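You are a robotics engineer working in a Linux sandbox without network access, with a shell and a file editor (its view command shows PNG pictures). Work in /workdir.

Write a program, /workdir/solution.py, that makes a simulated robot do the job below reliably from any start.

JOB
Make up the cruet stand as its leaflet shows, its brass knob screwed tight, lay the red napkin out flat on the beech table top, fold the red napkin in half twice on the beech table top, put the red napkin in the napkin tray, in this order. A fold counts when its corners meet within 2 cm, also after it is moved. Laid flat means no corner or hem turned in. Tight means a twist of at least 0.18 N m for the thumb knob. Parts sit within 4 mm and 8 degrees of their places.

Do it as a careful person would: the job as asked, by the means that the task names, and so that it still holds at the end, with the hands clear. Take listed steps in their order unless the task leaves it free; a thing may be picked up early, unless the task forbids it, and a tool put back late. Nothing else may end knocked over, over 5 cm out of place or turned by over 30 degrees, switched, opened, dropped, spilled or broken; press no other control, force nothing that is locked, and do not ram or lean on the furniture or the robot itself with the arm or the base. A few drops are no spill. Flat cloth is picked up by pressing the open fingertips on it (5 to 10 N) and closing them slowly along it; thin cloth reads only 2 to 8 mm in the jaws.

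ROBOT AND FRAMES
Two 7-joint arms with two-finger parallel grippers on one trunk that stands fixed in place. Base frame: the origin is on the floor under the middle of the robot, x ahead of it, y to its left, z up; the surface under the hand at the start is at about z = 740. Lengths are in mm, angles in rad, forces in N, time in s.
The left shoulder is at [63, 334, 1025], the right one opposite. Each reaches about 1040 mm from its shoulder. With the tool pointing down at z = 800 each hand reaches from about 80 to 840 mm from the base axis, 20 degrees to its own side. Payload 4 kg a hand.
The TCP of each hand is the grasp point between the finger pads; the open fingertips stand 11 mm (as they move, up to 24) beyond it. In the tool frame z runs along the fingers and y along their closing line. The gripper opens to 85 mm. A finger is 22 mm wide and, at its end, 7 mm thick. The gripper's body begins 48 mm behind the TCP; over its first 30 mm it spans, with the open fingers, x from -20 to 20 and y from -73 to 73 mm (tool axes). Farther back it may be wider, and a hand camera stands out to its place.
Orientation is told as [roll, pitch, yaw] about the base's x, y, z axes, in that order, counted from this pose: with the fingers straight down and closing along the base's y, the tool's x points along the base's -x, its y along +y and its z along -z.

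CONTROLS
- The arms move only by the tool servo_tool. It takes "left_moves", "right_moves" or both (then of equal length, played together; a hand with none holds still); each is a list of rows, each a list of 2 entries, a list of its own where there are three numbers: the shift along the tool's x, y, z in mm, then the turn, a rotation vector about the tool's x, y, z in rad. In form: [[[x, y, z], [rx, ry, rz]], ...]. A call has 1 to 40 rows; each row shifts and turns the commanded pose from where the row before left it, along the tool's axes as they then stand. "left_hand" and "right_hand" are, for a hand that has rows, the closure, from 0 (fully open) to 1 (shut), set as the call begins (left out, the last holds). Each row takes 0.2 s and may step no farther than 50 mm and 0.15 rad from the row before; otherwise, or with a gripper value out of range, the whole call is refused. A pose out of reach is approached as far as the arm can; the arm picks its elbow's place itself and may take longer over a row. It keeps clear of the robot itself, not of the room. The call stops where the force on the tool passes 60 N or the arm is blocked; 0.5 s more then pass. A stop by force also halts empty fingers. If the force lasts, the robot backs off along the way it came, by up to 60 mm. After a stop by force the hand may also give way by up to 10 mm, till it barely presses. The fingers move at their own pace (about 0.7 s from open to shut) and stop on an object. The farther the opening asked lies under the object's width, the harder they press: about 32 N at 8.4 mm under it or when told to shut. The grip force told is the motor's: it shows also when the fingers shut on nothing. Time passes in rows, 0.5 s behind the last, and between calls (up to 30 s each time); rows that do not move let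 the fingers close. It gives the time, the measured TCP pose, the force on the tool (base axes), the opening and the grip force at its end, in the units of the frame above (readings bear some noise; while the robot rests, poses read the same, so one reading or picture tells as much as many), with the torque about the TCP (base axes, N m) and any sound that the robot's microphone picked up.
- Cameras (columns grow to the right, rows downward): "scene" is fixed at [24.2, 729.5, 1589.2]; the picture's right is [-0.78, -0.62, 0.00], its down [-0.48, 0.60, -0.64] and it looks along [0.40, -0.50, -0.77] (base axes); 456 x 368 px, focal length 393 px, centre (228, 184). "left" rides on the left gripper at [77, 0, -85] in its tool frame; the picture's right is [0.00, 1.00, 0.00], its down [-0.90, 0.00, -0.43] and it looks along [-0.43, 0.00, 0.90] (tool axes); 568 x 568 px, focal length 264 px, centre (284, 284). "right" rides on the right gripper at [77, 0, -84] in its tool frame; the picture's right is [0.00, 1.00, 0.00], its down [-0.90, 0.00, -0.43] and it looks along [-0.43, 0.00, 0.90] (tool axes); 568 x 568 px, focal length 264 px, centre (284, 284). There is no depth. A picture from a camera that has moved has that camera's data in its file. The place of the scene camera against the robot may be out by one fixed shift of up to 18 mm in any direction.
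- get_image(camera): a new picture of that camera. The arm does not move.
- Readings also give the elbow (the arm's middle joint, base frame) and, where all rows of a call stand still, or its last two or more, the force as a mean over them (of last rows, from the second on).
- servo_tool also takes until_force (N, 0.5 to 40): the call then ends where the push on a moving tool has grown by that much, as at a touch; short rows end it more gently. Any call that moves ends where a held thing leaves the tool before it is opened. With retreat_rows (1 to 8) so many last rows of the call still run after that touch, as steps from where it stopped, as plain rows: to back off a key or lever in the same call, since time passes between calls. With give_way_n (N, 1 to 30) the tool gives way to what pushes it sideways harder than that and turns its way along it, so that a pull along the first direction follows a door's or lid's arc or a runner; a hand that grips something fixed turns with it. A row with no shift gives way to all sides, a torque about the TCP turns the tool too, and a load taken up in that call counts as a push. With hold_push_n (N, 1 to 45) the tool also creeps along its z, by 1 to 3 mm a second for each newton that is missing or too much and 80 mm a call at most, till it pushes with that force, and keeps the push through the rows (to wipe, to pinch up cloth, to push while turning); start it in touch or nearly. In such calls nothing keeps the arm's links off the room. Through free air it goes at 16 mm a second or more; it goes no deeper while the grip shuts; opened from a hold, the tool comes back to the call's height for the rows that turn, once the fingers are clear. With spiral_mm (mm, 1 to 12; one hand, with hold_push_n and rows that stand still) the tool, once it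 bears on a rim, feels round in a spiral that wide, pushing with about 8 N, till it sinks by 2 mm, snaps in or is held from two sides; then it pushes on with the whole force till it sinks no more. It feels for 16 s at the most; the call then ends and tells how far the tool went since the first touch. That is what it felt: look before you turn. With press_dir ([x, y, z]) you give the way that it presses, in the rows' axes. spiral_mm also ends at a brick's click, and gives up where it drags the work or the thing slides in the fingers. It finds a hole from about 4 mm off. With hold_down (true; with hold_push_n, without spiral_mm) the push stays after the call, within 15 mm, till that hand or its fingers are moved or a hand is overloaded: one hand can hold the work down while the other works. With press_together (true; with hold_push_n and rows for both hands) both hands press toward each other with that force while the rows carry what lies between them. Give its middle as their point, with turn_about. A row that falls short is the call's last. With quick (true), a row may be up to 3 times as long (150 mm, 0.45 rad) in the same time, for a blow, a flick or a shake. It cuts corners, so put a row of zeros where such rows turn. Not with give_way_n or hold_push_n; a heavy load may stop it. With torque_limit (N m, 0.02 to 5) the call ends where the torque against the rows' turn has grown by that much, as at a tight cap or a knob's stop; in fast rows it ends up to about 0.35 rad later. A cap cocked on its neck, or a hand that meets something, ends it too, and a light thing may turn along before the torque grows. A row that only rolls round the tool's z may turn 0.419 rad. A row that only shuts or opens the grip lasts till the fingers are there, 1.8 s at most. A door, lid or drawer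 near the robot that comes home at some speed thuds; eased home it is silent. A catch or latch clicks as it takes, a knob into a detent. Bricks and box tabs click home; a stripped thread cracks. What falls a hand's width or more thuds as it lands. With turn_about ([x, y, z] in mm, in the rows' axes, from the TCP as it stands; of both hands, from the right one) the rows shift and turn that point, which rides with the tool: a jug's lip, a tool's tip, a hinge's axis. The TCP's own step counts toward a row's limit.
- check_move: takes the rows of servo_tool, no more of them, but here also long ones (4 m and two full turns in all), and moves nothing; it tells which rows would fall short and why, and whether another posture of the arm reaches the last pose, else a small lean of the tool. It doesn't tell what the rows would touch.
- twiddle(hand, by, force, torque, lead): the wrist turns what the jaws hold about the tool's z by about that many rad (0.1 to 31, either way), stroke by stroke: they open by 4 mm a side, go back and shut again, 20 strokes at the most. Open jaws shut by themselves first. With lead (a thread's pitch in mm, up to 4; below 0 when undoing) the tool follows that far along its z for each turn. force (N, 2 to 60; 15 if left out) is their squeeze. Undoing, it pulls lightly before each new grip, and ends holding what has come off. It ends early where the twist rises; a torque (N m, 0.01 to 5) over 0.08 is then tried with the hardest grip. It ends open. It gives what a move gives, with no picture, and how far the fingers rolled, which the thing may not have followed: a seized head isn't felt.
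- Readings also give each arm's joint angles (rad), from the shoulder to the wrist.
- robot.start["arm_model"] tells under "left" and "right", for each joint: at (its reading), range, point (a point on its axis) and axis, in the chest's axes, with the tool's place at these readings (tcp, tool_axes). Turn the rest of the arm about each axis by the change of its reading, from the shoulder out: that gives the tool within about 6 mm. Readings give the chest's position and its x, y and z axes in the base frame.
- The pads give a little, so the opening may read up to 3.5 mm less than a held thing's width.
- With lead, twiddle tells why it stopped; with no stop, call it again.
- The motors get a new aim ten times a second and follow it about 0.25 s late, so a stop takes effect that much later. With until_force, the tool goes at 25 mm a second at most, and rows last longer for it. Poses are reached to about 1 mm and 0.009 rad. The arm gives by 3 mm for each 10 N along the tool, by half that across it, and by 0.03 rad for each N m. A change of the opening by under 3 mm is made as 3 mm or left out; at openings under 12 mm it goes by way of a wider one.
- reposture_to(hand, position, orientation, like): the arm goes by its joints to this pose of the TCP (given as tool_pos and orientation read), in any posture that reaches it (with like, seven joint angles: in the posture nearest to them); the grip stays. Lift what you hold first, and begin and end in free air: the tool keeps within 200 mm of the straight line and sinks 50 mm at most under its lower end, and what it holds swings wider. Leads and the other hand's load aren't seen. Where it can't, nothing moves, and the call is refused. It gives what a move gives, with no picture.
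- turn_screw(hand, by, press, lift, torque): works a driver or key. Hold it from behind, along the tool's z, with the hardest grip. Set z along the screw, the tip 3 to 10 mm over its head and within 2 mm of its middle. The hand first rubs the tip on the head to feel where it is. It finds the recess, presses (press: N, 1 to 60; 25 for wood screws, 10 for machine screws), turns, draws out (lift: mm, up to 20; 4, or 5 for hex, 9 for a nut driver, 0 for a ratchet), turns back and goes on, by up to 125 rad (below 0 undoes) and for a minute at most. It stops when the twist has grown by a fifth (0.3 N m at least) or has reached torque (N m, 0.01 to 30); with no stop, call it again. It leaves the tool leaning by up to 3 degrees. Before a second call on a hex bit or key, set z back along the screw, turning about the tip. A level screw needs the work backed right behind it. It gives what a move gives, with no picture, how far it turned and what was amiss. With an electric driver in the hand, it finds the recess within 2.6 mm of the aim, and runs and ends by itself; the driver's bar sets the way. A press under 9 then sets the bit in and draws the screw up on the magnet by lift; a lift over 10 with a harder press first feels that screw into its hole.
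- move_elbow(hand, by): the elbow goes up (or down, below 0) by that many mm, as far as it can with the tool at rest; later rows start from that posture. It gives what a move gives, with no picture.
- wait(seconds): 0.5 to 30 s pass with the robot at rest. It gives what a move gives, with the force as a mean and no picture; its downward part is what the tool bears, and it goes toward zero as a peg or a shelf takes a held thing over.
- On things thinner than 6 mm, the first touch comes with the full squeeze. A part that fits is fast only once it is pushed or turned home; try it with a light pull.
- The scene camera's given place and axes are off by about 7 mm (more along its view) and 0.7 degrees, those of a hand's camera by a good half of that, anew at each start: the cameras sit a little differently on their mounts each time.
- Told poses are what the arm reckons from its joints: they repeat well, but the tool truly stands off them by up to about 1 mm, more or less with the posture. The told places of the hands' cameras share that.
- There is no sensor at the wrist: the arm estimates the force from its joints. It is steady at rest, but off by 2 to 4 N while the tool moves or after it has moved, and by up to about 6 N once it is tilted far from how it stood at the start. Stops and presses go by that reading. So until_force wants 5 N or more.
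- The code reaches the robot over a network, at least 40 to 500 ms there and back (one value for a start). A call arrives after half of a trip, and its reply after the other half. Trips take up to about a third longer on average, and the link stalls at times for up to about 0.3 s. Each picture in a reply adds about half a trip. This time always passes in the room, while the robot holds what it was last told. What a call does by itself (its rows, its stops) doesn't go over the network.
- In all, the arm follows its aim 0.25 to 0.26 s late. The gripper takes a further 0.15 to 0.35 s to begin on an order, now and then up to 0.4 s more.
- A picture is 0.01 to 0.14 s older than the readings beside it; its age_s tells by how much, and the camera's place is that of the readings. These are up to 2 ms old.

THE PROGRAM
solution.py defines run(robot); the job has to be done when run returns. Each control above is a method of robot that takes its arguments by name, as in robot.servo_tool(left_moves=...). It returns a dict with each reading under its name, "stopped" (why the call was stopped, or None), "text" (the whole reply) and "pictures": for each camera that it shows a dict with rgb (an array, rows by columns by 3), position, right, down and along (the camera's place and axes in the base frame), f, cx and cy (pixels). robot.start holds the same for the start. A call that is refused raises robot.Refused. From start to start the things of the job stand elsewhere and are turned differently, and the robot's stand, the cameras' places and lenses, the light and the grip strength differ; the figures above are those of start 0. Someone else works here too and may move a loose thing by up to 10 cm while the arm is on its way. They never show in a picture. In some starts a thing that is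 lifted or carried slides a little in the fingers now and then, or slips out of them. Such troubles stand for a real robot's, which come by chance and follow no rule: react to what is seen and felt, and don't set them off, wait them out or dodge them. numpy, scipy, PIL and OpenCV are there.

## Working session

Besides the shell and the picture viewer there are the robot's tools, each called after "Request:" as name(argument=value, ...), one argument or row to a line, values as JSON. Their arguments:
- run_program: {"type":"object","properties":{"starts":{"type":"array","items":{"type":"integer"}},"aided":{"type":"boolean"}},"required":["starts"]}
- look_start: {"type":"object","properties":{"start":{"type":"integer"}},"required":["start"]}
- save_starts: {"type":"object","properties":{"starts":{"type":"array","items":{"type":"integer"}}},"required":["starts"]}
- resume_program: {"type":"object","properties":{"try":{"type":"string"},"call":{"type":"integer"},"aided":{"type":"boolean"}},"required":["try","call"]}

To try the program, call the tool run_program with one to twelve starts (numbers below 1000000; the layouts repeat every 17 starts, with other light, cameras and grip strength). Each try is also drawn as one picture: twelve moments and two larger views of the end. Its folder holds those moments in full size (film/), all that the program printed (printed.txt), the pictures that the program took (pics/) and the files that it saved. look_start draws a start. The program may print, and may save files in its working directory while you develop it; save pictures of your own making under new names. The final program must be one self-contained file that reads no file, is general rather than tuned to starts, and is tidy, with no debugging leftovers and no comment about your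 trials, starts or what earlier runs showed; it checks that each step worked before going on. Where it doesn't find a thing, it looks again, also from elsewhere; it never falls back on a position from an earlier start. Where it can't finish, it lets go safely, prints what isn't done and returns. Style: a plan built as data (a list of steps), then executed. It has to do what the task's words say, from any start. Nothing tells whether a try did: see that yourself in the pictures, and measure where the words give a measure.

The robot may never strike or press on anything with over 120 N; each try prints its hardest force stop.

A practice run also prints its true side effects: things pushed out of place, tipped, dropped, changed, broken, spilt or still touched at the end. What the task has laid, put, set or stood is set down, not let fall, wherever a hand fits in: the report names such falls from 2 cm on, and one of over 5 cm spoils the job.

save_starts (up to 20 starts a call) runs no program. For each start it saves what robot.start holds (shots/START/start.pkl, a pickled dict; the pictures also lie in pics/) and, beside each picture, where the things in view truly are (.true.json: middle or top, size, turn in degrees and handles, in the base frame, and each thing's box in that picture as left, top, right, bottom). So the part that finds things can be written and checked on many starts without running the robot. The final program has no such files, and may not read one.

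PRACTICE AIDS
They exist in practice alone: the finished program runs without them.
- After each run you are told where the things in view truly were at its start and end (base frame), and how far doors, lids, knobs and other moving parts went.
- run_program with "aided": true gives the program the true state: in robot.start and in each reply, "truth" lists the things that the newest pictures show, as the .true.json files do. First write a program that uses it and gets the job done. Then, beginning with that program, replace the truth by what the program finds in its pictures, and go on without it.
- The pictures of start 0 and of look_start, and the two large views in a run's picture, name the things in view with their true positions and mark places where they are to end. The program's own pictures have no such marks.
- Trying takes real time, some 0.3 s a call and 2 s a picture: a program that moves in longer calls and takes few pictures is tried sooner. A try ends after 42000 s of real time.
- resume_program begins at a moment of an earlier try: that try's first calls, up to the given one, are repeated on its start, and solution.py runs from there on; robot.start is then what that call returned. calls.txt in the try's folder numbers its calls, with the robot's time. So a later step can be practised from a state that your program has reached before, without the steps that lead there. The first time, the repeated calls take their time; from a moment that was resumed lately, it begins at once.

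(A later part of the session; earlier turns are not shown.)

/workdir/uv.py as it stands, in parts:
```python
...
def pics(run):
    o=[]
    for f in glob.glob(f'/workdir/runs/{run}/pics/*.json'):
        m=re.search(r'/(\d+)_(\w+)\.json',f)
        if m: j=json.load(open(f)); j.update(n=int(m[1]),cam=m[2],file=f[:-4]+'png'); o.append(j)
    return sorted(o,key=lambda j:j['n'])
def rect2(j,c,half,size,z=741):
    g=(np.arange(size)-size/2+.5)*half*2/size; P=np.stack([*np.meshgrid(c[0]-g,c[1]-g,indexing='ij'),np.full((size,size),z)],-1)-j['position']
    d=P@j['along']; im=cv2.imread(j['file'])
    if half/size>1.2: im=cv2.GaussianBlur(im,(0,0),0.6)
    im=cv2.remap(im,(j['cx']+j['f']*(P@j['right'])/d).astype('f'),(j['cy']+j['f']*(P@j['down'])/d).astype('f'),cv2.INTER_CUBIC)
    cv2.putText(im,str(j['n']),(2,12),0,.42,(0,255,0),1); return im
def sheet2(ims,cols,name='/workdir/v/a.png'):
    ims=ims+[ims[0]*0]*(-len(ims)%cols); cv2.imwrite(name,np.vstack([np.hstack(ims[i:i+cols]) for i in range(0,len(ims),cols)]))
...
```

```bash
cd /workdir; for r in 184_start191 182_start165; do echo == $r; grep -n "other arm" runs/$r/printed.txt | cut -c1-220; grep -n -B14 -m1 "other arm" runs/$r/log.txt | grep -v "  pic" | cut -c1-330; done; python3 - <<'E'
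exec(open('/workdir/uv.py').read().split('if __name')[0])
for run in ['187_start%d'%s for s in range(238,248)]:
  P=pics(run)
  for a,b in zip(P,P[1:]):
    if a['cam']=='left' and b['cam']=='right' and abs(a['position'][2]-1085)<6 and b['position'][2]<950: print(run,a['n'],np.round(a['position']),b['n'],np.round(b['position']),np.round(b['along'],2))
E
```

```text
== 184_start191
4:Trouble with 'lay the napkin out flat': stopped in row 1 (left hand): the arm was blocked (hand on the other arm); the commanded pose is now the measured one
922->>   pinched
923-#782 1569.0 servo L5 [603.8, 132.4, 866.2] [0.0, -0.01, 2.4] q[1.2, 0.4, 1.2, 0.1] F[-7, -7, -1] w2.5 g26.0 R5 [451.9, -34.7, 871.7] [-0.01, -0.0, 2.4] q[1.6, -0.4, 1.0, -1.1] F[5, 8, 0] w2.0 g25.9  [8s] {'stops so far': '1, the hardest at 64 N'}
924-#783 1571.4 servo L9 [480.7, 129.2, 1099.2] [-0.01, 0.01, -3.14] q[1.2, 0.2, 1.5, -0.6] F[-1, -4, -2] w2.5 g26.2 R9 [480.1, -86.2, 1098.6] [0.01, -0.01, 3.14] q[1.1, -0.2, 1.6, -0.4] F[-2, 4, -1] w2.0 g25.8  [12s] {'stops so far': '1, the hardest at 64 N'}
925-#784 1572.7 servo L9 [479.9, 130.7, 1100.3] [0.0, 0.01, -3.14] q[1.2, 0.2, 1.5, -0.6] F[-2, -6, -2] w2.5 g25.8 R9 [479.5, -89.1, 1098.9] [0.01, -0.02, -3.14] q[1.2, -0.2, 1.6, -0.4] F[-1, 5, 0] w2.0 g26.3 stopped in row 2 (left hand): the force on the tool changed by as much as w [7s] {'stops so far': '1, the hardest at 64 N
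926-#785 1574.0 servo L9 [479.9, 130.4, 1100.2] [0.0, 0.01, -3.14] q[1.2, 0.2, 1.5, -0.6] F[0, -7, -1] w2.5 g25.4 R9 [479.4, -90.8, 1099.6] [0.0, -0.02, -3.14] q[1.2, -0.2, 1.6, -0.4] F[0, 7, 0] w2.0 g26.0 stopped in row 2 (right hand): the force on the tool changed by as much as  [6s] {'stops so far': '1, the hardest at 64 N'}
927->>   taut221
928-#786 1577.7 servo L14 [219.5, 103.8, 1081.8] [-0.01, 0.0, -3.14] q[1.8, -0.0, 1.4, -0.9] F[-1, -1, -2] w2.5 g25.3 R14 [218.9, -31.3, 1080.1] [0.01, 0.0, 3.13] q[1.7, -0.0, 1.4, -1.1] F[-1, 0, 0] w2.0 g26.0  [19s] {'stops so far': '1, the hardest at 64 N'}
929-#787 1579.7 servo L7 [217.2, 102.0, 953.8] [-0.0, -0.01, -3.14] q[2.1, 0.1, 1.0, -1.0] F[-1, -1, -1] w2.5 g26.0 R7 [219.0, -31.7, 954.0] [0.0, 0.0, 3.14] q[2.0, -0.0, 1.0, -1.0] F[-1, 0, 0] w2.0 g26.2  [10s] {'stops so far': '1, the hardest at 64 N'}
930-#788 1581.5 servo L5 [307.6, 102.4, 923.6] [-0.0, -0.0, -3.14] q[2.0, 0.2, 0.9, -0.9] F[-2, 0, -1] w2.5 g25.8 R5 [309.9, -31.8, 924.8] [0.0, 0.0, 3.14] q[1.9, -0.1, 0.9, -0.8] F[0, 0, 0] w2.0 g25.9  [8s] {'stops so far': '1, the hardest at 64 N'}
931-#789 1583.3 servo L6 [417.2, 102.3, 878.3] [-0.0, -0.0, -3.14] q[1.8, 0.3, 0.9, -0.8] F[-2, -1, -1] w2.5 g26.1 R6 [419.3, -31.8, 880.1] [0.0, 0.0, 3.14] q[1.7, -0.2, 0.9, -0.5] F[0, 0, 1] w2.0 g25.7  [8s] {'stops so far': '1, the hardest at 64 N'}
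932-#790 1585.7 servo L8 [553.7, 103.3, 822.0] [-0.0, -0.0, -3.14] q[1.4, 0.3, 1.0, -0.7] F[-2, -1, -1] w2.5 g26.4 R8 [556.3, -32.3, 825.6] [0.0, 0.0, 3.14] q[1.3, -0.2, 1.0, -0.4] F[0, 0, 0] w2.0 g25.7  [11s] {'stops so far': '1, the hardest at 64 N'}
933-#791 1587.9 servo L8 [607.2, 102.5, 791.3] [0.0, -0.0, 3.14] q[1.2, 0.4, 1.0, -0.6] F[-2, 0, -2] w2.5 g25.5 R8 [608.4, -33.9, 792.8] [0.0, 0.0, 3.14] q[1.1, -0.2, 1.1, -0.4] F[-1, 1, 1] w2.0 g26.0  [11s] {'stops so far': '1, the hardest at 64 N'}
934-#792 1588.9 servo L2 [609.4, 95.4, 781.8] [0.01, -0.0, 3.14] q[1.2, 0.4, 1.0, -0.6] F[-3, 2, -1] w2.5 g25.8 R2 [610.2, -27.2, 783.4] [-0.0, 0.0, 3.14] q[1.1, -0.2, 1.1, -0.4] F[0, -2, 0] w2.0 g26.0  [5s] {'stops so far': '1, the hardest at 64 N'}
935-#793 1591.9 servo L2 [613.5, 95.0, 773.1] [0.02, 0.0, 3.14] q[1.2, 1.2, 1.4, -1.1] F[-3, 13, 0] w2.5 g26.0 R2 [614.6, -25.9, 774.2] [-0.02, 0.0, 3.14] q[1.1, -0.2, 1.0, -0.4] F[1, -15, 3] w2.0 g26.0  [20s] {'stops so far': '1, the hardest at 64 N'}
936:#794 1592.7 servo L2 [613.4, 94.8, 773.5] [0.02, 0.0, 3.14] q[1.2, 1.2, 1.4, -1.1] F[0, -1, 0] w2.5 g26.1 R2 [614.7, -25.7, 774.8] [-0.02, 0.0, 3.14] q[1.1, -0.2, 1.0, -0.4] F[0, -1, 1] w2.0 g25.7 stopped in row 1 (left hand): the arm was blocked (hand on the other arm);  [6s] {'stops so far': '2, the hardest at 64 N'}
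== 182_start165
896-#767 1773.0 servo L1 [661.1, -45.4, 903.8] [-0.06, 0.05, 1.68] q[0.5, -0.7, 1.5, 1.1] F[-1, 0, 0] w48.4 g0.1  [1s] 
897-#768 1774.5 servo L2 [611.6, -51.2, 833.9] [-0.0, 0.0, 1.68] q[0.8, -0.6, 1.4, 1.1] F[-2, -1, -1] w48.4 g0.0 R2 [388.3, -75.7, 835.0] [0.0, 0.0, 1.68] q[1.9, 0.3, 0.7, -2.4] F[0, 0, -2] w48.0 g0.0  [1s] 
900-#771 1777.9 servo L3 [611.8, -51.7, 769.8] [-0.0, 0.0, 1.68] q[0.8, -0.6, 1.3, 1.2] F[-1, 0, 0] w48.4 g0.1 R3 [385.5, -76.2, 770.9] [0.0, 0.0, 1.68] q[2.0, 0.4, 0.6, -2.5] F[-1, 0, -1] w48.0 g0.1  [3s] 
901-#772 1779.4 servo L1 [612.2, -50.2, 769.7] [0.0, -0.0, 1.68] q[0.8, -0.6, 1.3, 1.2] F[-2, 1, -1] w48.4 g0.0  [4s] 
902-#773 1780.5 servo R1 [385.7, -74.6, 769.9] [0.0, 0.0, 1.68] q[2.0, 0.4, 0.6, -2.5] F[0, 0, -2] w48.0 g0.0  [3s] 
903-#774 1781.7 servo R1 [385.1, -76.4, 769.7] [0.0, 0.0, 1.68] q[2.0, 0.4, 0.6, -2.5] F[-1, 1, -1] w48.0 g0.0  [3s] 
904-#775 1784.1 servo L7 [611.9, -52.0, 762.5] [-0.0, 0.01, 1.68] q[0.8, -0.6, 1.2, 1.2] F[-1, 0, 7] w48.8 g1.2 R7 [385.8, -75.8, 762.6] [0.0, 0.0, 1.68] q[2.0, 0.4, 0.5, -2.5] F[-1, -3, 7] w48.4 g1.5  [7s] 
905-#776 1787.3 servo L7 [613.0, -51.1, 765.6] [-0.0, -0.0, 1.69] q[0.8, -0.6, 1.3, 1.2] F[1, 0, 6] w2.4 g4.4 R7 [385.0, -74.5, 765.6] [-0.0, -0.01, 1.69] q[2.0, 0.4, 0.5, -2.5] F[-4, -2, 9] w0.0 g24.4  [12s] 
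906-#777 1789.4 servo L1 [612.8, -51.1, 766.0] [-0.0, 0.0, 1.69] q[0.8, -0.6, 1.3, 1.2] F[-1, 0, -1] w4.8 g0.0  [12s] 
907-#778 1791.0 servo L1 [612.8, -51.2, 765.7] [-0.0, 0.0, 1.69] q[0.8, -0.6, 1.3, 1.2] F[0, 0, 1] w2.0 g30.4  [6s] 
908->>   missed ('right', 0.0)
909-#779 1792.1 servo R1 [384.9, -75.8, 775.7] [-0.0, -0.0, 1.69] q[2.0, 0.4, 0.6, -2.5] F[-1, -1, -2] w0.0 g25.3  [4s] 
910:#780 1793.8 servo R1 [387.5, -72.7, 775.7] [0.0, -0.0, 1.69] q[1.9, 0.4, 0.6, -2.5] F[-2, 1, -3] w48.4 g0.0  [6s] {'right hand out of reach, approached as far as the arm can': 'row 1 (row 1: the arm would meet the other arm; short by 4.0 mm and 0.0 rad)'}
187_start238 1037 [ 422.  123. 1085.] 1048 [493. 275. 912.] [-0.49 -0.09 -0.87]
187_start239 564 [ 472.  118. 1086.] 575 [542. 241. 912.] [-0.49 -0.11 -0.87]
187_start240 830 [ 421.  134. 1086.] 842 [480. 280. 912.] [-0.49 -0.1  -0.87]
187_start241 1484 [ 367.  162. 1086.] 1496 [431. 318. 914.] [-0.46 -0.08 -0.89]
187_start241 2670 [ 367.  171. 1084.] 2682 [435. 324. 917.] [-0.42 -0.07 -0.9 ]
187_start241 3118 [ 365.  162. 1086.] 3130 [438. 311. 915.] [-0.46 -0.07 -0.88]
187_start242 810 [ 376.  166. 1084.] 822 [411. 300. 908.] [-0.49 -0.12 -0.86]
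187_start242 1138 [ 377.  170. 1084.] 1150 [419. 325. 918.] [-0.42 -0.09 -0.9 ]
187_start242 1502 [ 378.  170. 1084.] 1514 [422. 311. 911.] [-0.49 -0.1  -0.87]
187_start242 1862 [ 377.  168. 1085.] 1874 [430. 315. 914.] [-0.46 -0.08 -0.88]
187_start242 2539 [ 377.  170. 1083.] 2550 [424. 316. 914.] [-0.49 -0.08 -0.87]
187_start243 541 [ 422.  129. 1086.] 553 [491. 271. 912.] [-0.5  -0.09 -0.86]
187_start244 963 [ 422.  125. 1085.] 975 [494. 274. 912.] [-0.49 -0.08 -0.87]
187_start244 1860 [ 422.  134. 1085.] 1871 [489. 280. 911.] [-0.49 -0.09 -0.86]
187_start245 1417 [ 471.   86. 1085.] 1429 [541. 244. 912.] [-0.49 -0.07 -0.87]
187_start246 681 [ 520.   60. 1086.] 692 [587. 214. 915.] [-0.46 -0.09 -0.89]
187_start247 616 [ 471.   88. 1086.] 627 [541. 237. 910.] [-0.49 -0.09 -0.87]
```

```bash
cd /workdir; ls -d runs/185_* | tr '\n' ' '; r=$(ls -d runs/185_* | head -1); grep -n -m1 -A60 ">>   elbow" $r/log.txt | grep -v "  pic" | cut -c1-300
```

```text
runs/185_start199 runs/185_start200 runs/185_start201 runs/185_start202 runs/185_start203 runs/185_start204 runs/185_start205 runs/185_start206 runs/185_start207 runs/185_start208 runs/185_start211 runs/185_start214 704:>>   elbow [252.0, 583.8, 1300.0] [-0.906  0.855  0.127  2.379 -0.712  0.963  1.726]
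705-#600 1340.2 servo L8 [229.1, 317.1, 736.6] [0.97, -0.0, -3.09] q[2.3, -0.8, 0.8, 1.9] F[2, 1, -2] w72.0 g0.1  [1s] 
706-#601 1342.0 servo L6 [230.1, 265.7, 737.6] [0.97, -0.0, -3.09] q[2.4, -1.0, 0.6, 2.0] F[1, 1, 0] w72.0 g0.1  [1s] 
707-#602 1343.2 servo L3 [229.0, 281.8, 752.0] [0.97, -0.0, -3.09] q[2.4, -0.9, 0.7, 1.9] F[2, -1, -1] w38.0 g0.1  [2s] 
708-#603 1344.5 servo L1 [230.3, 287.3, 757.1] [0.97, -0.0, -3.09] q[2.4, -0.9, 0.7, 1.9] F[0, -1, -1] w16.0 g0.1  [4s] 
709-#604 1345.8 servo L1 [230.1, 291.6, 760.4] [0.97, -0.0, -3.09] q[2.4, -0.9, 0.8, 1.9] F[2, -1, -1] w2.0 g21.9  [5s] 
711->>   c0       #605 30 [224, 281, 754] [-4, 7, 4] 12 [279, -25, 741] [4, 2, 3] tips [([231, 272, 747], 2.0), ([480, -400, 1068], 85.2)]
712-#606 1350.0 servo R17 [357.5, 295.2, 902.8] [-0.05, -0.03, -2.96] q[0.5, -0.2, 1.5, -0.9] F[1, -2, 2] w39.6 g0.2  [13s] 
713-#607 1351.0 servo R2 [359.8, 295.0, 833.1] [0.0, -0.08, -2.96] q[0.4, -0.2, 1.5, -0.9] F[-1, 0, 0] w39.6 g0.0  [3s] 
715-#609 1352.6 servo R3 [356.5, 295.4, 772.2] [0.04, -0.08, -2.96] q[0.4, -0.2, 1.5, -0.9] F[-2, -2, -1] w39.6 g0.1  [4s] 
716-#610 1353.4 servo R1 [356.1, 296.6, 773.4] [0.04, -0.08, -2.96] q[0.4, -0.2, 1.5, -0.9] F[-1, -2, -1] w39.6 g0.0  [2s] 
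717-#611 1355.3 servo R7 [355.7, 296.2, 764.2] [0.04, -0.07, -2.96] q[0.5, -0.2, 1.5, -0.9] F[-1, -2, 6] w40.0 g0.5  [7s] 
718-#612 1356.5 servo R3 [355.5, 295.5, 765.5] [0.05, -0.08, -2.96] q[0.4, -0.2, 1.5, -0.9] F[-2, 2, 4] w31.6 g2.3  [4s] 
719-#613 1357.7 servo R3 [357.3, 290.4, 766.1] [0.07, -0.08, -2.96] q[0.4, -0.2, 1.5, -0.9] F[-1, 2, 6] w24.0 g2.2  [5s] 
720-#614 1359.4 servo R3 [359.4, 284.4, 766.4] [0.09, -0.08, -2.96] q[0.4, -0.2, 1.6, -0.9] F[1, 2, 7] w14.4 g1.3  [7s] 
721-#615 1361.4 servo R7 [359.1, 278.2, 765.7] [0.1, -0.09, -2.97] q[0.4, -0.2, 1.5, -0.9] F[-2, 0, 5] w4.0 g21.2  [11s] 
723->>   clasped  #616 30 [224, 281, 754] [-4, 6, 4] 12 [280, -21, 741] [4, 1, 3] tips [([231, 272, 747], 2.0), ([357, 276, 742], 4.0)]
724-#617 1363.0 servo L4 [242.1, 270.9, 792.0] [0.64, -0.35, -3.1] q[2.4, -0.8, 0.9, 1.2] F[4, 1, -1] w2.0 g21.0 R4 [369.7, 255.4, 788.6] [-0.23, -0.42, -2.85] q[0.5, -0.4, 1.6, -0.6] F[-2, -1, -2] w4.0 g21.1  [9s] 
725-#618 1364.2 servo L3 [250.1, 233.0, 832.5] [0.44, -0.34, -3.1] q[2.4, -0.7, 0.9, 0.7] F[4, 0, 0] w2.0 g21.9 R3 [377.9, 227.9, 832.3] [-0.19, -0.46, -2.87] q[0.5, -0.4, 1.7, -0.6] F[-5, 0, 0] w4.0 g21.6  [6s] 
726-#619 1365.4 servo L3 [254.0, 183.5, 861.2] [0.24, -0.18, -3.08] q[2.4, -0.6, 0.7, 0.2] F[4, 2, -2] w2.0 g22.4 R3 [384.3, 188.6, 861.4] [-0.1, -0.39, -2.93] q[0.7, -0.3, 1.6, -0.6] F[-4, -2, -1] w4.0 g21.4  [7s] 
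727-#620 1366.7 servo L3 [258.5, 132.2, 871.7] [0.1, -0.02, -3.0] q[2.4, -0.4, 0.6, -0.4] F[3, 2, -2] w2.0 g21.8 R3 [390.1, 141.6, 872.9] [-0.16, -0.21, -2.93] q[1.2, -0.3, 1.2, -0.5] F[-4, -1, 0] w4.0 g21.8  [6s] 
728-#621 1368.1 servo L4 [269.3, 73.3, 833.1] [-0.0, -0.0, -2.92] q[2.2, -0.4, 0.6, -0.6] F[3, 2, -2] w2.0 g22.3 R4 [401.7, 77.7, 828.1] [-0.3, -0.17, -2.89] q[1.5, -0.4, 0.9, -0.2] F[-3, -1, 1] w4.0 g22.1  [7s] 
729-#622 1369.5 servo L4 [278.4, 30.5, 803.4] [0.0, -0.0, -2.85] q[2.1, -0.5, 0.6, -0.7] F[5, 2, -1] w2.0 g21.8 R4 [410.3, 23.1, 787.5] [-0.44, -0.14, -2.87] q[1.7, -0.5, 0.7, 0.1] F[-6, 0, 3] w4.0 g21.3  [7s] 
730-#623 1370.6 servo R3 [416.4, 9.4, 793.7] [-0.44, -0.13, -2.88] q[1.7, -0.5, 0.7, 0.2] F[0, 0, 1] w36.0 g0.1  [5s] 
731-#624 1372.2 servo R5 [417.9, -19.8, 781.7] [-0.44, -0.14, -2.87] q[1.8, -0.5, 0.7, 0.2] F[0, 0, 1] w36.0 g0.1  [6s] 
732-#625 1373.2 servo R2 [417.5, -20.0, 852.1] [-0.44, -0.14, -2.87] q[1.7, -0.5, 0.9, 0.1] F[0, -2, -1] w36.0 g0.1  [4s] 
733-#626 1374.2 servo R2 [417.6, -19.7, 905.0] [-0.44, -0.14, -2.87] q[1.7, -0.5, 1.0, 0.1] F[-2, -1, 0] w36.0 g0.1  [3s] 
734-#627 1377.6 servo R13 [481.7, -400.1, 1080.3] [0.0, 0.0, -1.19] q[1.4, 0.1, 1.4, 2.0] F[0, 0, 0] w85.2 g0.1  [13s] 
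736->>   goal [280.21754868 -20.45298696 741.        ] [277.21754868 -26.45298696 741.        ]
737-#629 1378.8 servo L2 [284.6, 8.7, 786.7] [-0.2, 0.06, -2.83] q[1.9, -0.4, 0.8, -0.9] F[0, 2, -1] w2.0 g21.8  [4s] 
739->>   goal [280.21754868 -21.45298696 741.        ] [280.21754868 -20.45298696 741.        ]
740-#631 1380.4 servo L4 [290.7, -13.0, 777.2] [-0.61, 0.18, -2.88] q[1.4, -0.3, 1.4, -1.2] F[-1, 2, 1] w2.0 g21.5  [5s] 
741-#632 1381.4 servo L2 [291.6, -24.2, 768.6] [-0.82, 0.23, -2.92] q[1.1, -0.2, 1.7, -1.2] F[-1, 2, 2] w2.0 g21.6  [3s] 
743->>   landed   #633 order 1230 [280, -22, 741] [[5, 2, 4], [6, 6, 18], [3, -1, 24]] SPREAD 24 8 tips [([291, -6, 753], 2.0), ([482, -400, 1069], 85.2)]
744-#634 1382.7 servo L3 [295.0, -37.2, 781.1] [-0.82, 0.23, -2.92] q[1.0, -0.2, 1.7, -1.2] F[0, 3, -1] w36.0 g0.0  [5s] 
745-#635 1383.7 servo L2 [295.4, -37.8, 851.8] [-0.82, 0.23, -2.92] q[1.0, -0.2, 1.8, -1.2] F[0, 2, -1] w36.0 g0.1  [1s] 
746->> == fold2: True call 635 real 38 min
747-== STEP check the second fold 635
748-#636 1384.7 servo L2 [296.2, -37.5, 905.0] [-0.82, 0.23, -2.92] q[1.0, -0.1, 1.9, -1.1] F[0, 1, -2] w36.0 g0.1  [1s] 
749-#637 1387.8 servo L12 [480.0, 421.1, 1078.2] [0.01, -0.0, 3.14] q[1.4, -0.3, 1.5, 0.5] F[0, 3, -2] w84.8 g0.1  [2s] 
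750-#638 1390.9 repos L0 [480.5, 420.0, 1079.9] [0.0, -0.0, 3.14] q[1.4, -0.0, 1.4, 0.2] F[0, 2, -2] w84.8 g0.0  [2s] 
751-#639 1394.2 servo R10 [479.8, 44.3, 1040.1] [-0.0, 0.0, 0.0] q[1.0, 0.4, 1.6, 2.2] F[-2, 0, -1] w85.2 g0.1  [2s] 
753-#641 1397.1 servo R6 [600.9, -173.3, 1060.2] [-0.0, -0.2, 0.0] q[1.2, 0.4, 1.3, 2.6] F[0, -1, 0] w85.2 g0.0  [2s] 
755-#643 1399.7 servo R4 [422.1, -174.8, 1059.8] [-0.0, 0.0, 0.0] q[1.6, 0.2, 1.4, 2.6] F[-1, -1, 2] w85.2 g0.0  [2s] 
757->> packet call 644 t 1399.7 open 0.27 area 0.244 order 1230 [281, -23, 741] [[4, 1, 1], [-1, -3, 1], [-4, -9, 6]] SPREAD 13 12
758->> RESULT2 13
759->>   size [162. 162.] 0.97
760-#645 1405.6 servo R23 [267.5, -29.6, 903.5] [0.0, 0.0, -3.14] q[2.0, 0.1, 0.8, -1.1] F[1, -3, 1] w85.2 g0.0  [4s] 
761-#646 1406.6 servo R2 [267.2, -30.0, 816.6] [0.0, 0.0, -3.14] q[2.1, 0.1, 0.6, -1.1] F[1, -1, 2] w85.2 g0.0  [1s] 
763-#648 1407.9 servo R3 [268.0, -31.2, 927.0] [-0.0, 0.0, -3.14] q[1.9, 0.1, 0.9, -1.0] F[0, -1, 0] w85.2 g0.1  [1s] 
764->>   meet 1 4 99
```

```bash
cd /workdir; python3 - <<'E'
exec(open('/workdir/uv.py').read().split('if __name')[0])
P={(j['n'],j['cam']):j for j in pics('187_start242')}
ims=[]
for a,b in ((810,822),(1138,1150),(1502,1514),(1862,1874)):
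    ims.append(rect2(P[a,'left'],[330,160],200,330))
for a,b in ((810,822),(1138,1150),(1502,1514),(1862,1874)):
    ims.append(rect2(P[b,'right'],[330,260],110,330))
sheet2(ims,4)
E
```

```text
(no output)
```

View /workdir/v/a.png

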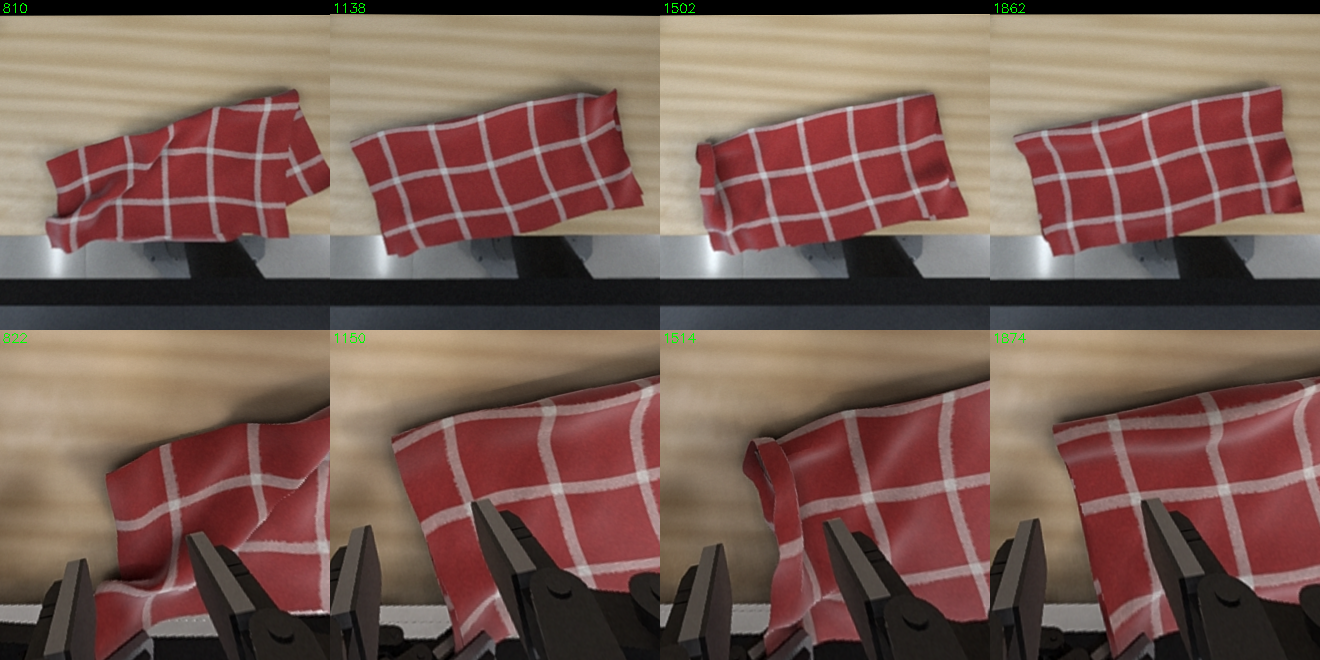

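```bash
cd /workdir; cat dv.py | head -60; python3 - <<'E'
import re,glob,numpy as np,ast
for f in sorted(glob.glob('/workdir/runs/18[0-5]_*/log.txt')):
    t=open(f).read(); o=[]
    for m in re.finditer(r'>>   clasped .*tips (\[.*\])',t):
        (l,_),(r,_)=ast.literal_eval(m[1]); rest=t[m.end():].split('\n')[1:14]
        F=[max(abs(x) for g in re.findall(r'F(\[.*?\])',ln) for x in ast.literal_eval(g)) for ln in rest if ' L' in ln and ' R' in ln and 'F[' in ln]
        o.append((l[0],round(np.hypot(l[0]-r[0],l[1]-r[1])),max(F or [0])))
    if o: print(f.split('/')[-2],o)
E
```

```text
"""offline: exec the sources, load the hand views of a run"""
import glob,pickle,cv2,numpy as np,re
exec(''.join(open(f).read() for f in sorted(glob.glob('/workdir/src/[a-y]_*.py'))))
def records(run):
    with open(glob.glob(f'/workdir/runs/{run}*/data.pkl')[0] if '_' not in run else f'/workdir/runs/{run}/data.pkl','rb') as f:
        while True:
            try: yield pickle.load(f)
            except EOFError: return
def eyes(s):
    E={}
    st=pickle.load(open(f'/workdir/shots/{s}/start.pkl','rb'))
    for h in HANDS:
        E[h]=Eye(); ax=Rotation.from_euler('xyz',st[h+'_orientation']).as_matrix()@TOOL_DOWN
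        calibrate(E[h],[View(st['pictures'][h],E[h],(np.array(st[h+'_tool_pos']),ax),85)])
    return E
def view(r,E):
    p=dict(r['pic']); p['rgb']=cv2.imdecode(p['png'],1); h=r['cam']; n=r['now']
    v=View(p,E[h],(np.array(n[h+'_tool_pos']),Rotation.from_euler('xyz',n[h+'_orientation']).as_matrix()@TOOL_DOWN),n[h+'_grip_width']); v.rgb=p['rgb']; v.n=r['n']; v.cam=h
    t=[t for t in r['truth'] or [] if t['name']=='red napkin']; v.C=np.array(t[0]['own_corners']) if t else None; v.open=t[0].get('lies_open') if t else None
    return v
def views(run,s=0):
    E=eyes(s); return [view(r,E) for r in records(run) if r['cam']!='scene']
def top(v,pts):
    px=v.project(pts).astype(np.float32); return cv2.remap(v.rgb,px[...,0],px[...,1],cv2.INTER_LINEAR)
def up(im): return np.ascontiguousarray(im[::-1,::-1])
def state(s,run='087'):
    st=pickle.load(open(f'/workdir/runs/{run}_start{s}/state.pkl','rb')); E={}
    for h,(m,b) in st['eyes'].items(): E[h]=Eye(); E[h].mount,E[h].beech=m,b
    return E,st
def rsurvey(s):
    E,st=state(s); return [view(r,E) for r in records(f'087_start{s}') if r['tag']=='rsurvey'],st
def selfcal(run,h='left'):
    E={k:Eye() for k in HANDS}; R=[r for r in records(run) if r['cam']==h]
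    vs=[view(r,E) for r in R[:7]]; calibrate(E[h],vs[:4]); stand=find_stand(vs[:4]); stand=find_stand(vs[6:7])
    refine_mount(E[h],stand,vs[:4],[v for v in vs if fit_stand([v],stand)[1]>60])
    return {r['n']:view(r,E) for r in R}
def svs(run):
    d=glob.glob(f'/workdir/runs/{run}*')[0]; st=pickle.load(open(d+'/state.pkl','rb')); E={}
    for h,(m,b) in st['eyes'].items(): E[h]=Eye(); E[h].mount,E[h].beech=m,b
    out=[]
    for r in records(d.split('/')[-1]):
        if r['cam']!='scene': v=view(r,E); v.tag=r['tag']; out.append(v)
    return out,st
def rect(v,c,half=130,n=400,z=743,marks=()):
    g=(np.arange(n)-(n-1)/2)*half*2/n; im=top(v,mesh(c[0]-g,c[1]-g,z)).copy()
    for k in marks: cv2.circle(im,(int(n/2+(c[1]-k[1])*n/2/half),int(n/2+(c[0]-k[0])*n/2/half)),2,(0,255,255),-1)
    cv2.putText(im,f'{v.n}{v.cam[0]}',(3,14),0,.5,(255,255,0),1); return im
def sheet(ims,cols,name='/workdir/v/a.png'):
    ims=list(ims)+[np.zeros_like(ims[0])]*(-len(ims)%cols)
    cv2.imwrite(name,np.vstack([np.hstack(ims[i:i+cols]) for i in range(0,len(ims),cols)])[:,:,::-1])
def dataset(kind,pick=lambda r:True,pat='*',folder='ds2'):
    for f in sorted(glob.glob(f'/workdir/{folder}/{pat}.pkl')):
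        st,rs=pickle.load(open(f,'rb')); E={}
        for h,(m,b) in st['eyes'].items(): E[h]=Eye(); E[h].mount,E[h].beech=m,b
        for r in rs:
            if r['kind']==kind and pick(r):
                v=view(r,E); v.run=r['run']; v.tag=r['tag']; v.st=st; yield v
180_start137 [(330, 105, 10), (331, 131, 2)]
180_start139 [(229, 119, 12)]
180_start142 [(280, 125, 4)]
180_start143 [(328, 134, 2)]
180_start144 [(378, 129, 5)]
180_start147 [(230, 124, 6)]
180_start149 [(329, 129, 3)]
180_start150 [(330, 125, 8)]
180_start151 [(281, 117, 4)]
180_start152 [(380, 130, 2)]
181_start91 [(280, 119, 4)]
182_start153 [(280, 122, 7)]
182_start155 [(279, 123, 3)]
182_start157 [(230, 120, 29), (227, 117, 36)]
182_start161 [(379, 124, 4)]
182_start162 [(329, 116, 6)]
182_start165 [(230, 104, 40)]
182_start166 [(330, 122, 28)]
183_start164 [(232, 118, 13), (234, 121, 5)]
183_start171 [(330, 129, 3)]
183_start173 [(229, 121, 3)]
183_start174 [(231, 125, 4)]
183_start175 [(283, 123, 2)]
183_start176 [(281, 120, 3), (280, 127, 3)]
183_start182 [(231, 115, 8)]
183_start184 [(332, 126, 3)]
183_start185 [(279, 124, 9)]
183_start186 [(381, 120, 2)]
184_start187 [(281, 116, 7)]
184_start188 [(331, 109, 13)]
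184_start189 [(282, 105, 17), (282, 117, 6), (282, 117, 8)]
184_start190 [(232, 124, 11), (230, 112, 36)]
184_start191 [(231, 122, 5)]
184_start193 [(280, 129, 6)]
184_start195 [(382, 128, 4), (382, 118, 8)]
184_start196 [(330, 125, 6), (331, 112, 7), (331, 130, 4)]
184_start198 [(230, 119, 4)]
185_start199 [(231, 126, 6), (231, 126, 2)]
185_start200 [(331, 126, 5), (331, 110, 4)]
185_start202 [(281, 125, 4)]
185_start203 [(382, 114, 2), (380, 122, 3)]
185_start204 [(280, 123, 11)]
185_start205 [(332, 119, 5)]
185_start206 [(281, 119, 4)]
185_start207 [(231, 103, 19)]
185_start208 [(230, 132, 4)]
185_start211 [(331, 118, 7), (332, 119, 6)]
185_start214 [(281, 126, 15)]
```

```bash
cd /workdir; for r in 182_start157 182_start165 182_start166 184_start189 184_start190 185_start207 185_start214; do echo == $r; grep -A14 ">>   clasped" runs/$r/log.txt | grep " L[0-9].* R[0-9]" | sed -E 's/ w[0-9.]+ g[0-9.]+//g; s/^#[0-9]+ [0-9.]+ servo //; s/\[[0-9]+s\]//' | awk '/F\[(-?[0-9][0-9]|[^]]*, -?[0-9][0-9])|reach|stopped/' | cut -c1-330; done
```

```text
== 182_start157
L4 [272.5, 85.9, 835.2] [0.01, 0.0, -2.94] q[2.2, 1.1, 1.1, -2.2] F[6, -2, 0] R4 [395.7, 70.5, 816.2] [-0.34, -0.18, -2.91] q[1.6, -0.7, 1.0, 0.1] F[-2, 2, 1]   {'left hand out of reach, approached as far as the arm can': 'row 1 (row 1: joint 1 at its end (1 is at the shoulder); short by 14.0 mm and 0.017 rad)'}
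L3 [274.6, 86.8, 827.1] [0.02, 0.0, -2.93] q[2.3, 1.2, 1.1, -2.2] F[4, -2, -1] R3 [397.1, 70.7, 805.4] [-0.34, -0.18, -2.91] q[1.6, -0.7, 0.9, 0.1] F[-1, 1, 0]   {'left hand out of reach, approached as far as the arm can': 'row 1 (row 1: joint 1 at its end (1 is at the shoulder); short by 10.0 mm and 0.017 rad)'}
L3 [289.4, 85.4, 913.4] [0.03, 0.04, -2.93] q[2.1, 0.9, 1.3, -2.1] F[29, -6, 4] R3 [416.8, 74.5, 927.8] [-0.01, -0.04, -2.96] q[1.3, -0.4, 1.2, -0.4] F[-26, 5, -5]   
L3 [313.1, 121.7, 941.7] [0.1, 0.14, -2.99] q[2.2, 1.0, 1.3, -2.0] F[2, -4, 2] R3 [429.1, 38.4, 947.5] [-0.09, -0.02, -2.97] q[1.4, -0.4, 1.2, -0.3] F[-4, 6, 0] stopped in row 3 (left hand): the arm was blocked; the commanded pose is no  {'stops so far': '1'}
L3 [254.1, 138.9, 867.5] [0.11, -0.04, -3.0] q[2.4, 0.1, 0.5, -0.9] F[-1, 3, -13] R3 [375.3, 160.8, 879.7] [-0.17, -0.22, -2.92] q[1.2, -0.7, 1.4, -0.3] F[1, -2, 12]   {'stops so far': '1'}
L5 [265.6, 85.8, 831.1] [-0.03, -0.05, -2.96] q[2.2, 1.1, 1.2, -2.2] F[-5, -10, -35] R5 [387.4, 104.6, 842.1] [-0.27, -0.21, -2.91] q[1.4, -0.8, 1.2, -0.1] F[9, 9, 36]   {'left hand out of reach, approached as far as the arm can': 'row 5 (row 5: joint 1 at its end (1 is at the shoulder); short by 10.0 mm and 0.017 rad)', 'stops 
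L5 [272.2, 85.7, 844.5] [0.02, 0.03, -2.93] q[2.3, 1.1, 1.2, -2.3] F[2, -1, -1] R5 [384.7, 87.9, 808.3] [-0.31, -0.15, -2.89] q[1.6, -0.8, 1.0, 0.1] F[1, 2, 0]   {'left hand out of reach, approached as far as the arm can': 'row 1 (row 1: joint 1 at its end (1 is at the shoulder); short by 10.0 mm and 0.017 rad)', 'stops so far':
L4 [271.1, 87.6, 836.9] [0.02, 0.02, -2.94] q[2.3, 1.2, 1.2, -2.3] F[2, -1, -2] R4 [384.9, 88.3, 802.0] [-0.32, -0.15, -2.89] q[1.6, -0.8, 1.0, 0.1] F[1, 0, 1]   {'left hand out of reach, approached as far as the arm can': 'row 1 (row 1: joint 1 at its end (1 is at the shoulder); short by 8.0 mm and 0.0 rad)', 'stops so far': '1
L4 [289.5, 88.4, 911.7] [0.01, 0.02, -2.92] q[2.1, 1.0, 1.4, -2.1] F[21, -1, 2] R4 [422.4, 91.8, 925.0] [-0.01, -0.03, -2.93] q[1.3, -0.5, 1.3, -0.3] F[-18, -1, -5]   {'stops so far': '1'}
L3 [331.5, 126.9, 947.4] [0.13, 0.16, -2.96] q[2.2, 1.1, 1.4, -2.1] F[3, -5, 1] R3 [431.1, 52.2, 950.1] [-0.12, -0.02, -2.96] q[1.4, -0.5, 1.2, -0.2] F[-4, 3, 1] stopped in row 3 (left hand): the arm was blocked; the commanded pose is no  {'stops so far': '2'}
== 182_start165
L3 [254.7, 200.3, 859.7] [0.31, -0.24, -2.95] q[2.4, -0.7, 0.7, 0.3] F[13, 40, -13] R3 [364.3, 198.2, 872.6] [-0.19, -0.34, -2.88] q[0.9, -0.6, 1.5, -0.5] F[-13, -40, 12]   
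L3 [239.1, 151.0, 861.3] [0.07, -0.01, -3.05] q[2.4, -0.2, 0.5, -0.6] F[14, 30, -24] R3 [355.1, 157.5, 876.0] [-0.14, -0.24, -2.9] q[1.2, -0.5, 1.3, -0.4] F[-14, -31, 23]   
== 182_start166
L4 [380.1, 35.8, 843.6] [0.02, -0.01, -2.9] q[1.9, 1.2, 1.3, -2.0] F[3, -1, 0] R4 [506.2, 26.4, 826.9] [-0.3, -0.16, -2.84] q[1.3, -0.6, 1.2, 0.1] F[-3, 2, 2]   {'left hand out of reach, approached as far as the arm can': 'row 4 (row 4: joint 1 at its end (1 is at the shoulder); short by 18.0 mm and 0.035 rad)'}
L3 [381.4, 37.1, 824.5] [0.03, -0.01, -2.9] q[1.9, 1.2, 1.3, -2.0] F[2, 0, -2] R3 [505.3, 25.8, 796.9] [-0.3, -0.17, -2.84] q[1.3, -0.6, 1.1, 0.1] F[-4, 1, 2]   {'left hand out of reach, approached as far as the arm can': 'row 2 (row 2: joint 1 at its end (1 is at the shoulder); short by 20.0 mm and 0.0 rad)'}
L3 [391.5, 39.3, 913.3] [0.03, 0.04, -2.88] q[1.8, 1.1, 1.5, -2.0] F[26, -1, -1] R3 [522.5, 30.7, 918.4] [-0.02, -0.04, -2.88] q[1.1, -0.3, 1.3, -0.2] F[-28, 5, -1]   
L3 [423.4, 82.6, 940.6] [0.08, 0.14, -2.91] q[1.9, 1.2, 1.5, -1.9] F[1, 0, -2] R3 [529.9, 8.4, 942.2] [-0.1, -0.01, -2.89] q[1.2, -0.4, 1.3, -0.1] F[-1, 2, 0] stopped in row 3 (left hand): the arm was blocked; the commanded pose is no  {'stops so far': '1'}
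== 184_start189
L4 [328.1, 36.0, 832.8] [-0.01, 0.0, -2.88] q[2.0, -0.5, 0.7, -0.6] F[10, 4, -2] R4 [443.1, 57.9, 826.2] [-0.3, -0.17, -2.85] q[1.4, -0.4, 1.0, -0.1] F[-8, -2, 2]   
L4 [340.9, -4.7, 802.6] [-0.01, 0.02, -2.82] q[1.9, -0.5, 0.7, -0.7] F[17, 2, -5] R4 [458.9, 8.0, 785.7] [-0.44, -0.14, -2.83] q[1.6, -0.5, 0.9, 0.2] F[-17, -3, 5]   
== 184_start190
L4 [278.0, 39.9, 804.9] [0.01, 0.0, -2.86] q[2.1, -0.5, 0.6, -0.7] F[6, 0, -1] R4 [407.7, 44.5, 786.1] [-0.45, -0.15, -2.88] q[1.7, -0.5, 0.7, 0.1] F[-11, -1, 1]   
L3 [250.4, 241.0, 832.1] [0.47, -0.33, -3.09] q[2.4, -0.8, 0.9, 0.8] F[3, 14, -4] R3 [364.5, 241.7, 832.8] [-0.26, -0.43, -2.84] q[0.6, -0.4, 1.6, -0.6] F[-6, -13, 3]   
L3 [254.7, 137.2, 867.1] [0.08, -0.04, -3.03] q[2.4, -0.4, 0.6, -0.3] F[4, -3, -11] R3 [373.9, 165.5, 881.0] [-0.14, -0.24, -2.9] q[1.1, -0.3, 1.3, -0.5] F[-7, 4, 14]   
L5 [267.2, 80.9, 827.1] [-0.03, -0.04, -2.89] q[2.2, -0.5, 0.7, -0.5] F[8, -8, -33] R5 [393.6, 107.0, 838.1] [-0.29, -0.2, -2.88] q[1.4, -0.4, 1.0, -0.3] F[-12, 7, 36]   
L5 [285.5, 39.1, 818.5] [0.06, 0.05, -2.73] q[2.2, -0.6, 0.5, -0.7] F[9, 1, -3] R5 [402.3, 40.5, 766.0] [-0.48, -0.08, -2.85] q[1.8, -0.5, 0.6, 0.2] F[-13, 1, 11]   
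== 185_start207
L3 [246.9, 239.4, 831.2] [0.47, -0.33, -3.1] q[2.4, -0.7, 0.8, 0.8] F[-2, 15, -7] R3 [357.1, 236.3, 834.2] [-0.22, -0.46, -2.85] q[0.6, -0.4, 1.6, -0.6] F[-3, -10, 2]   
L3 [250.9, 138.3, 867.3] [0.06, -0.04, -3.04] q[2.4, -0.4, 0.6, -0.4] F[-4, -5, -19] R3 [367.8, 155.5, 883.8] [-0.14, -0.22, -2.92] q[1.2, -0.3, 1.3, -0.5] F[1, 7, 17]   
== 185_start214
L3 [311.7, 90.7, 870.1] [0.12, -0.02, -2.97] q[2.2, -0.4, 0.6, -0.4] F[-1, 15, -6] R3 [437.8, 112.1, 871.9] [-0.17, -0.2, -2.9] q[1.1, -0.4, 1.3, -0.4] F[0, -14, 4]   
```

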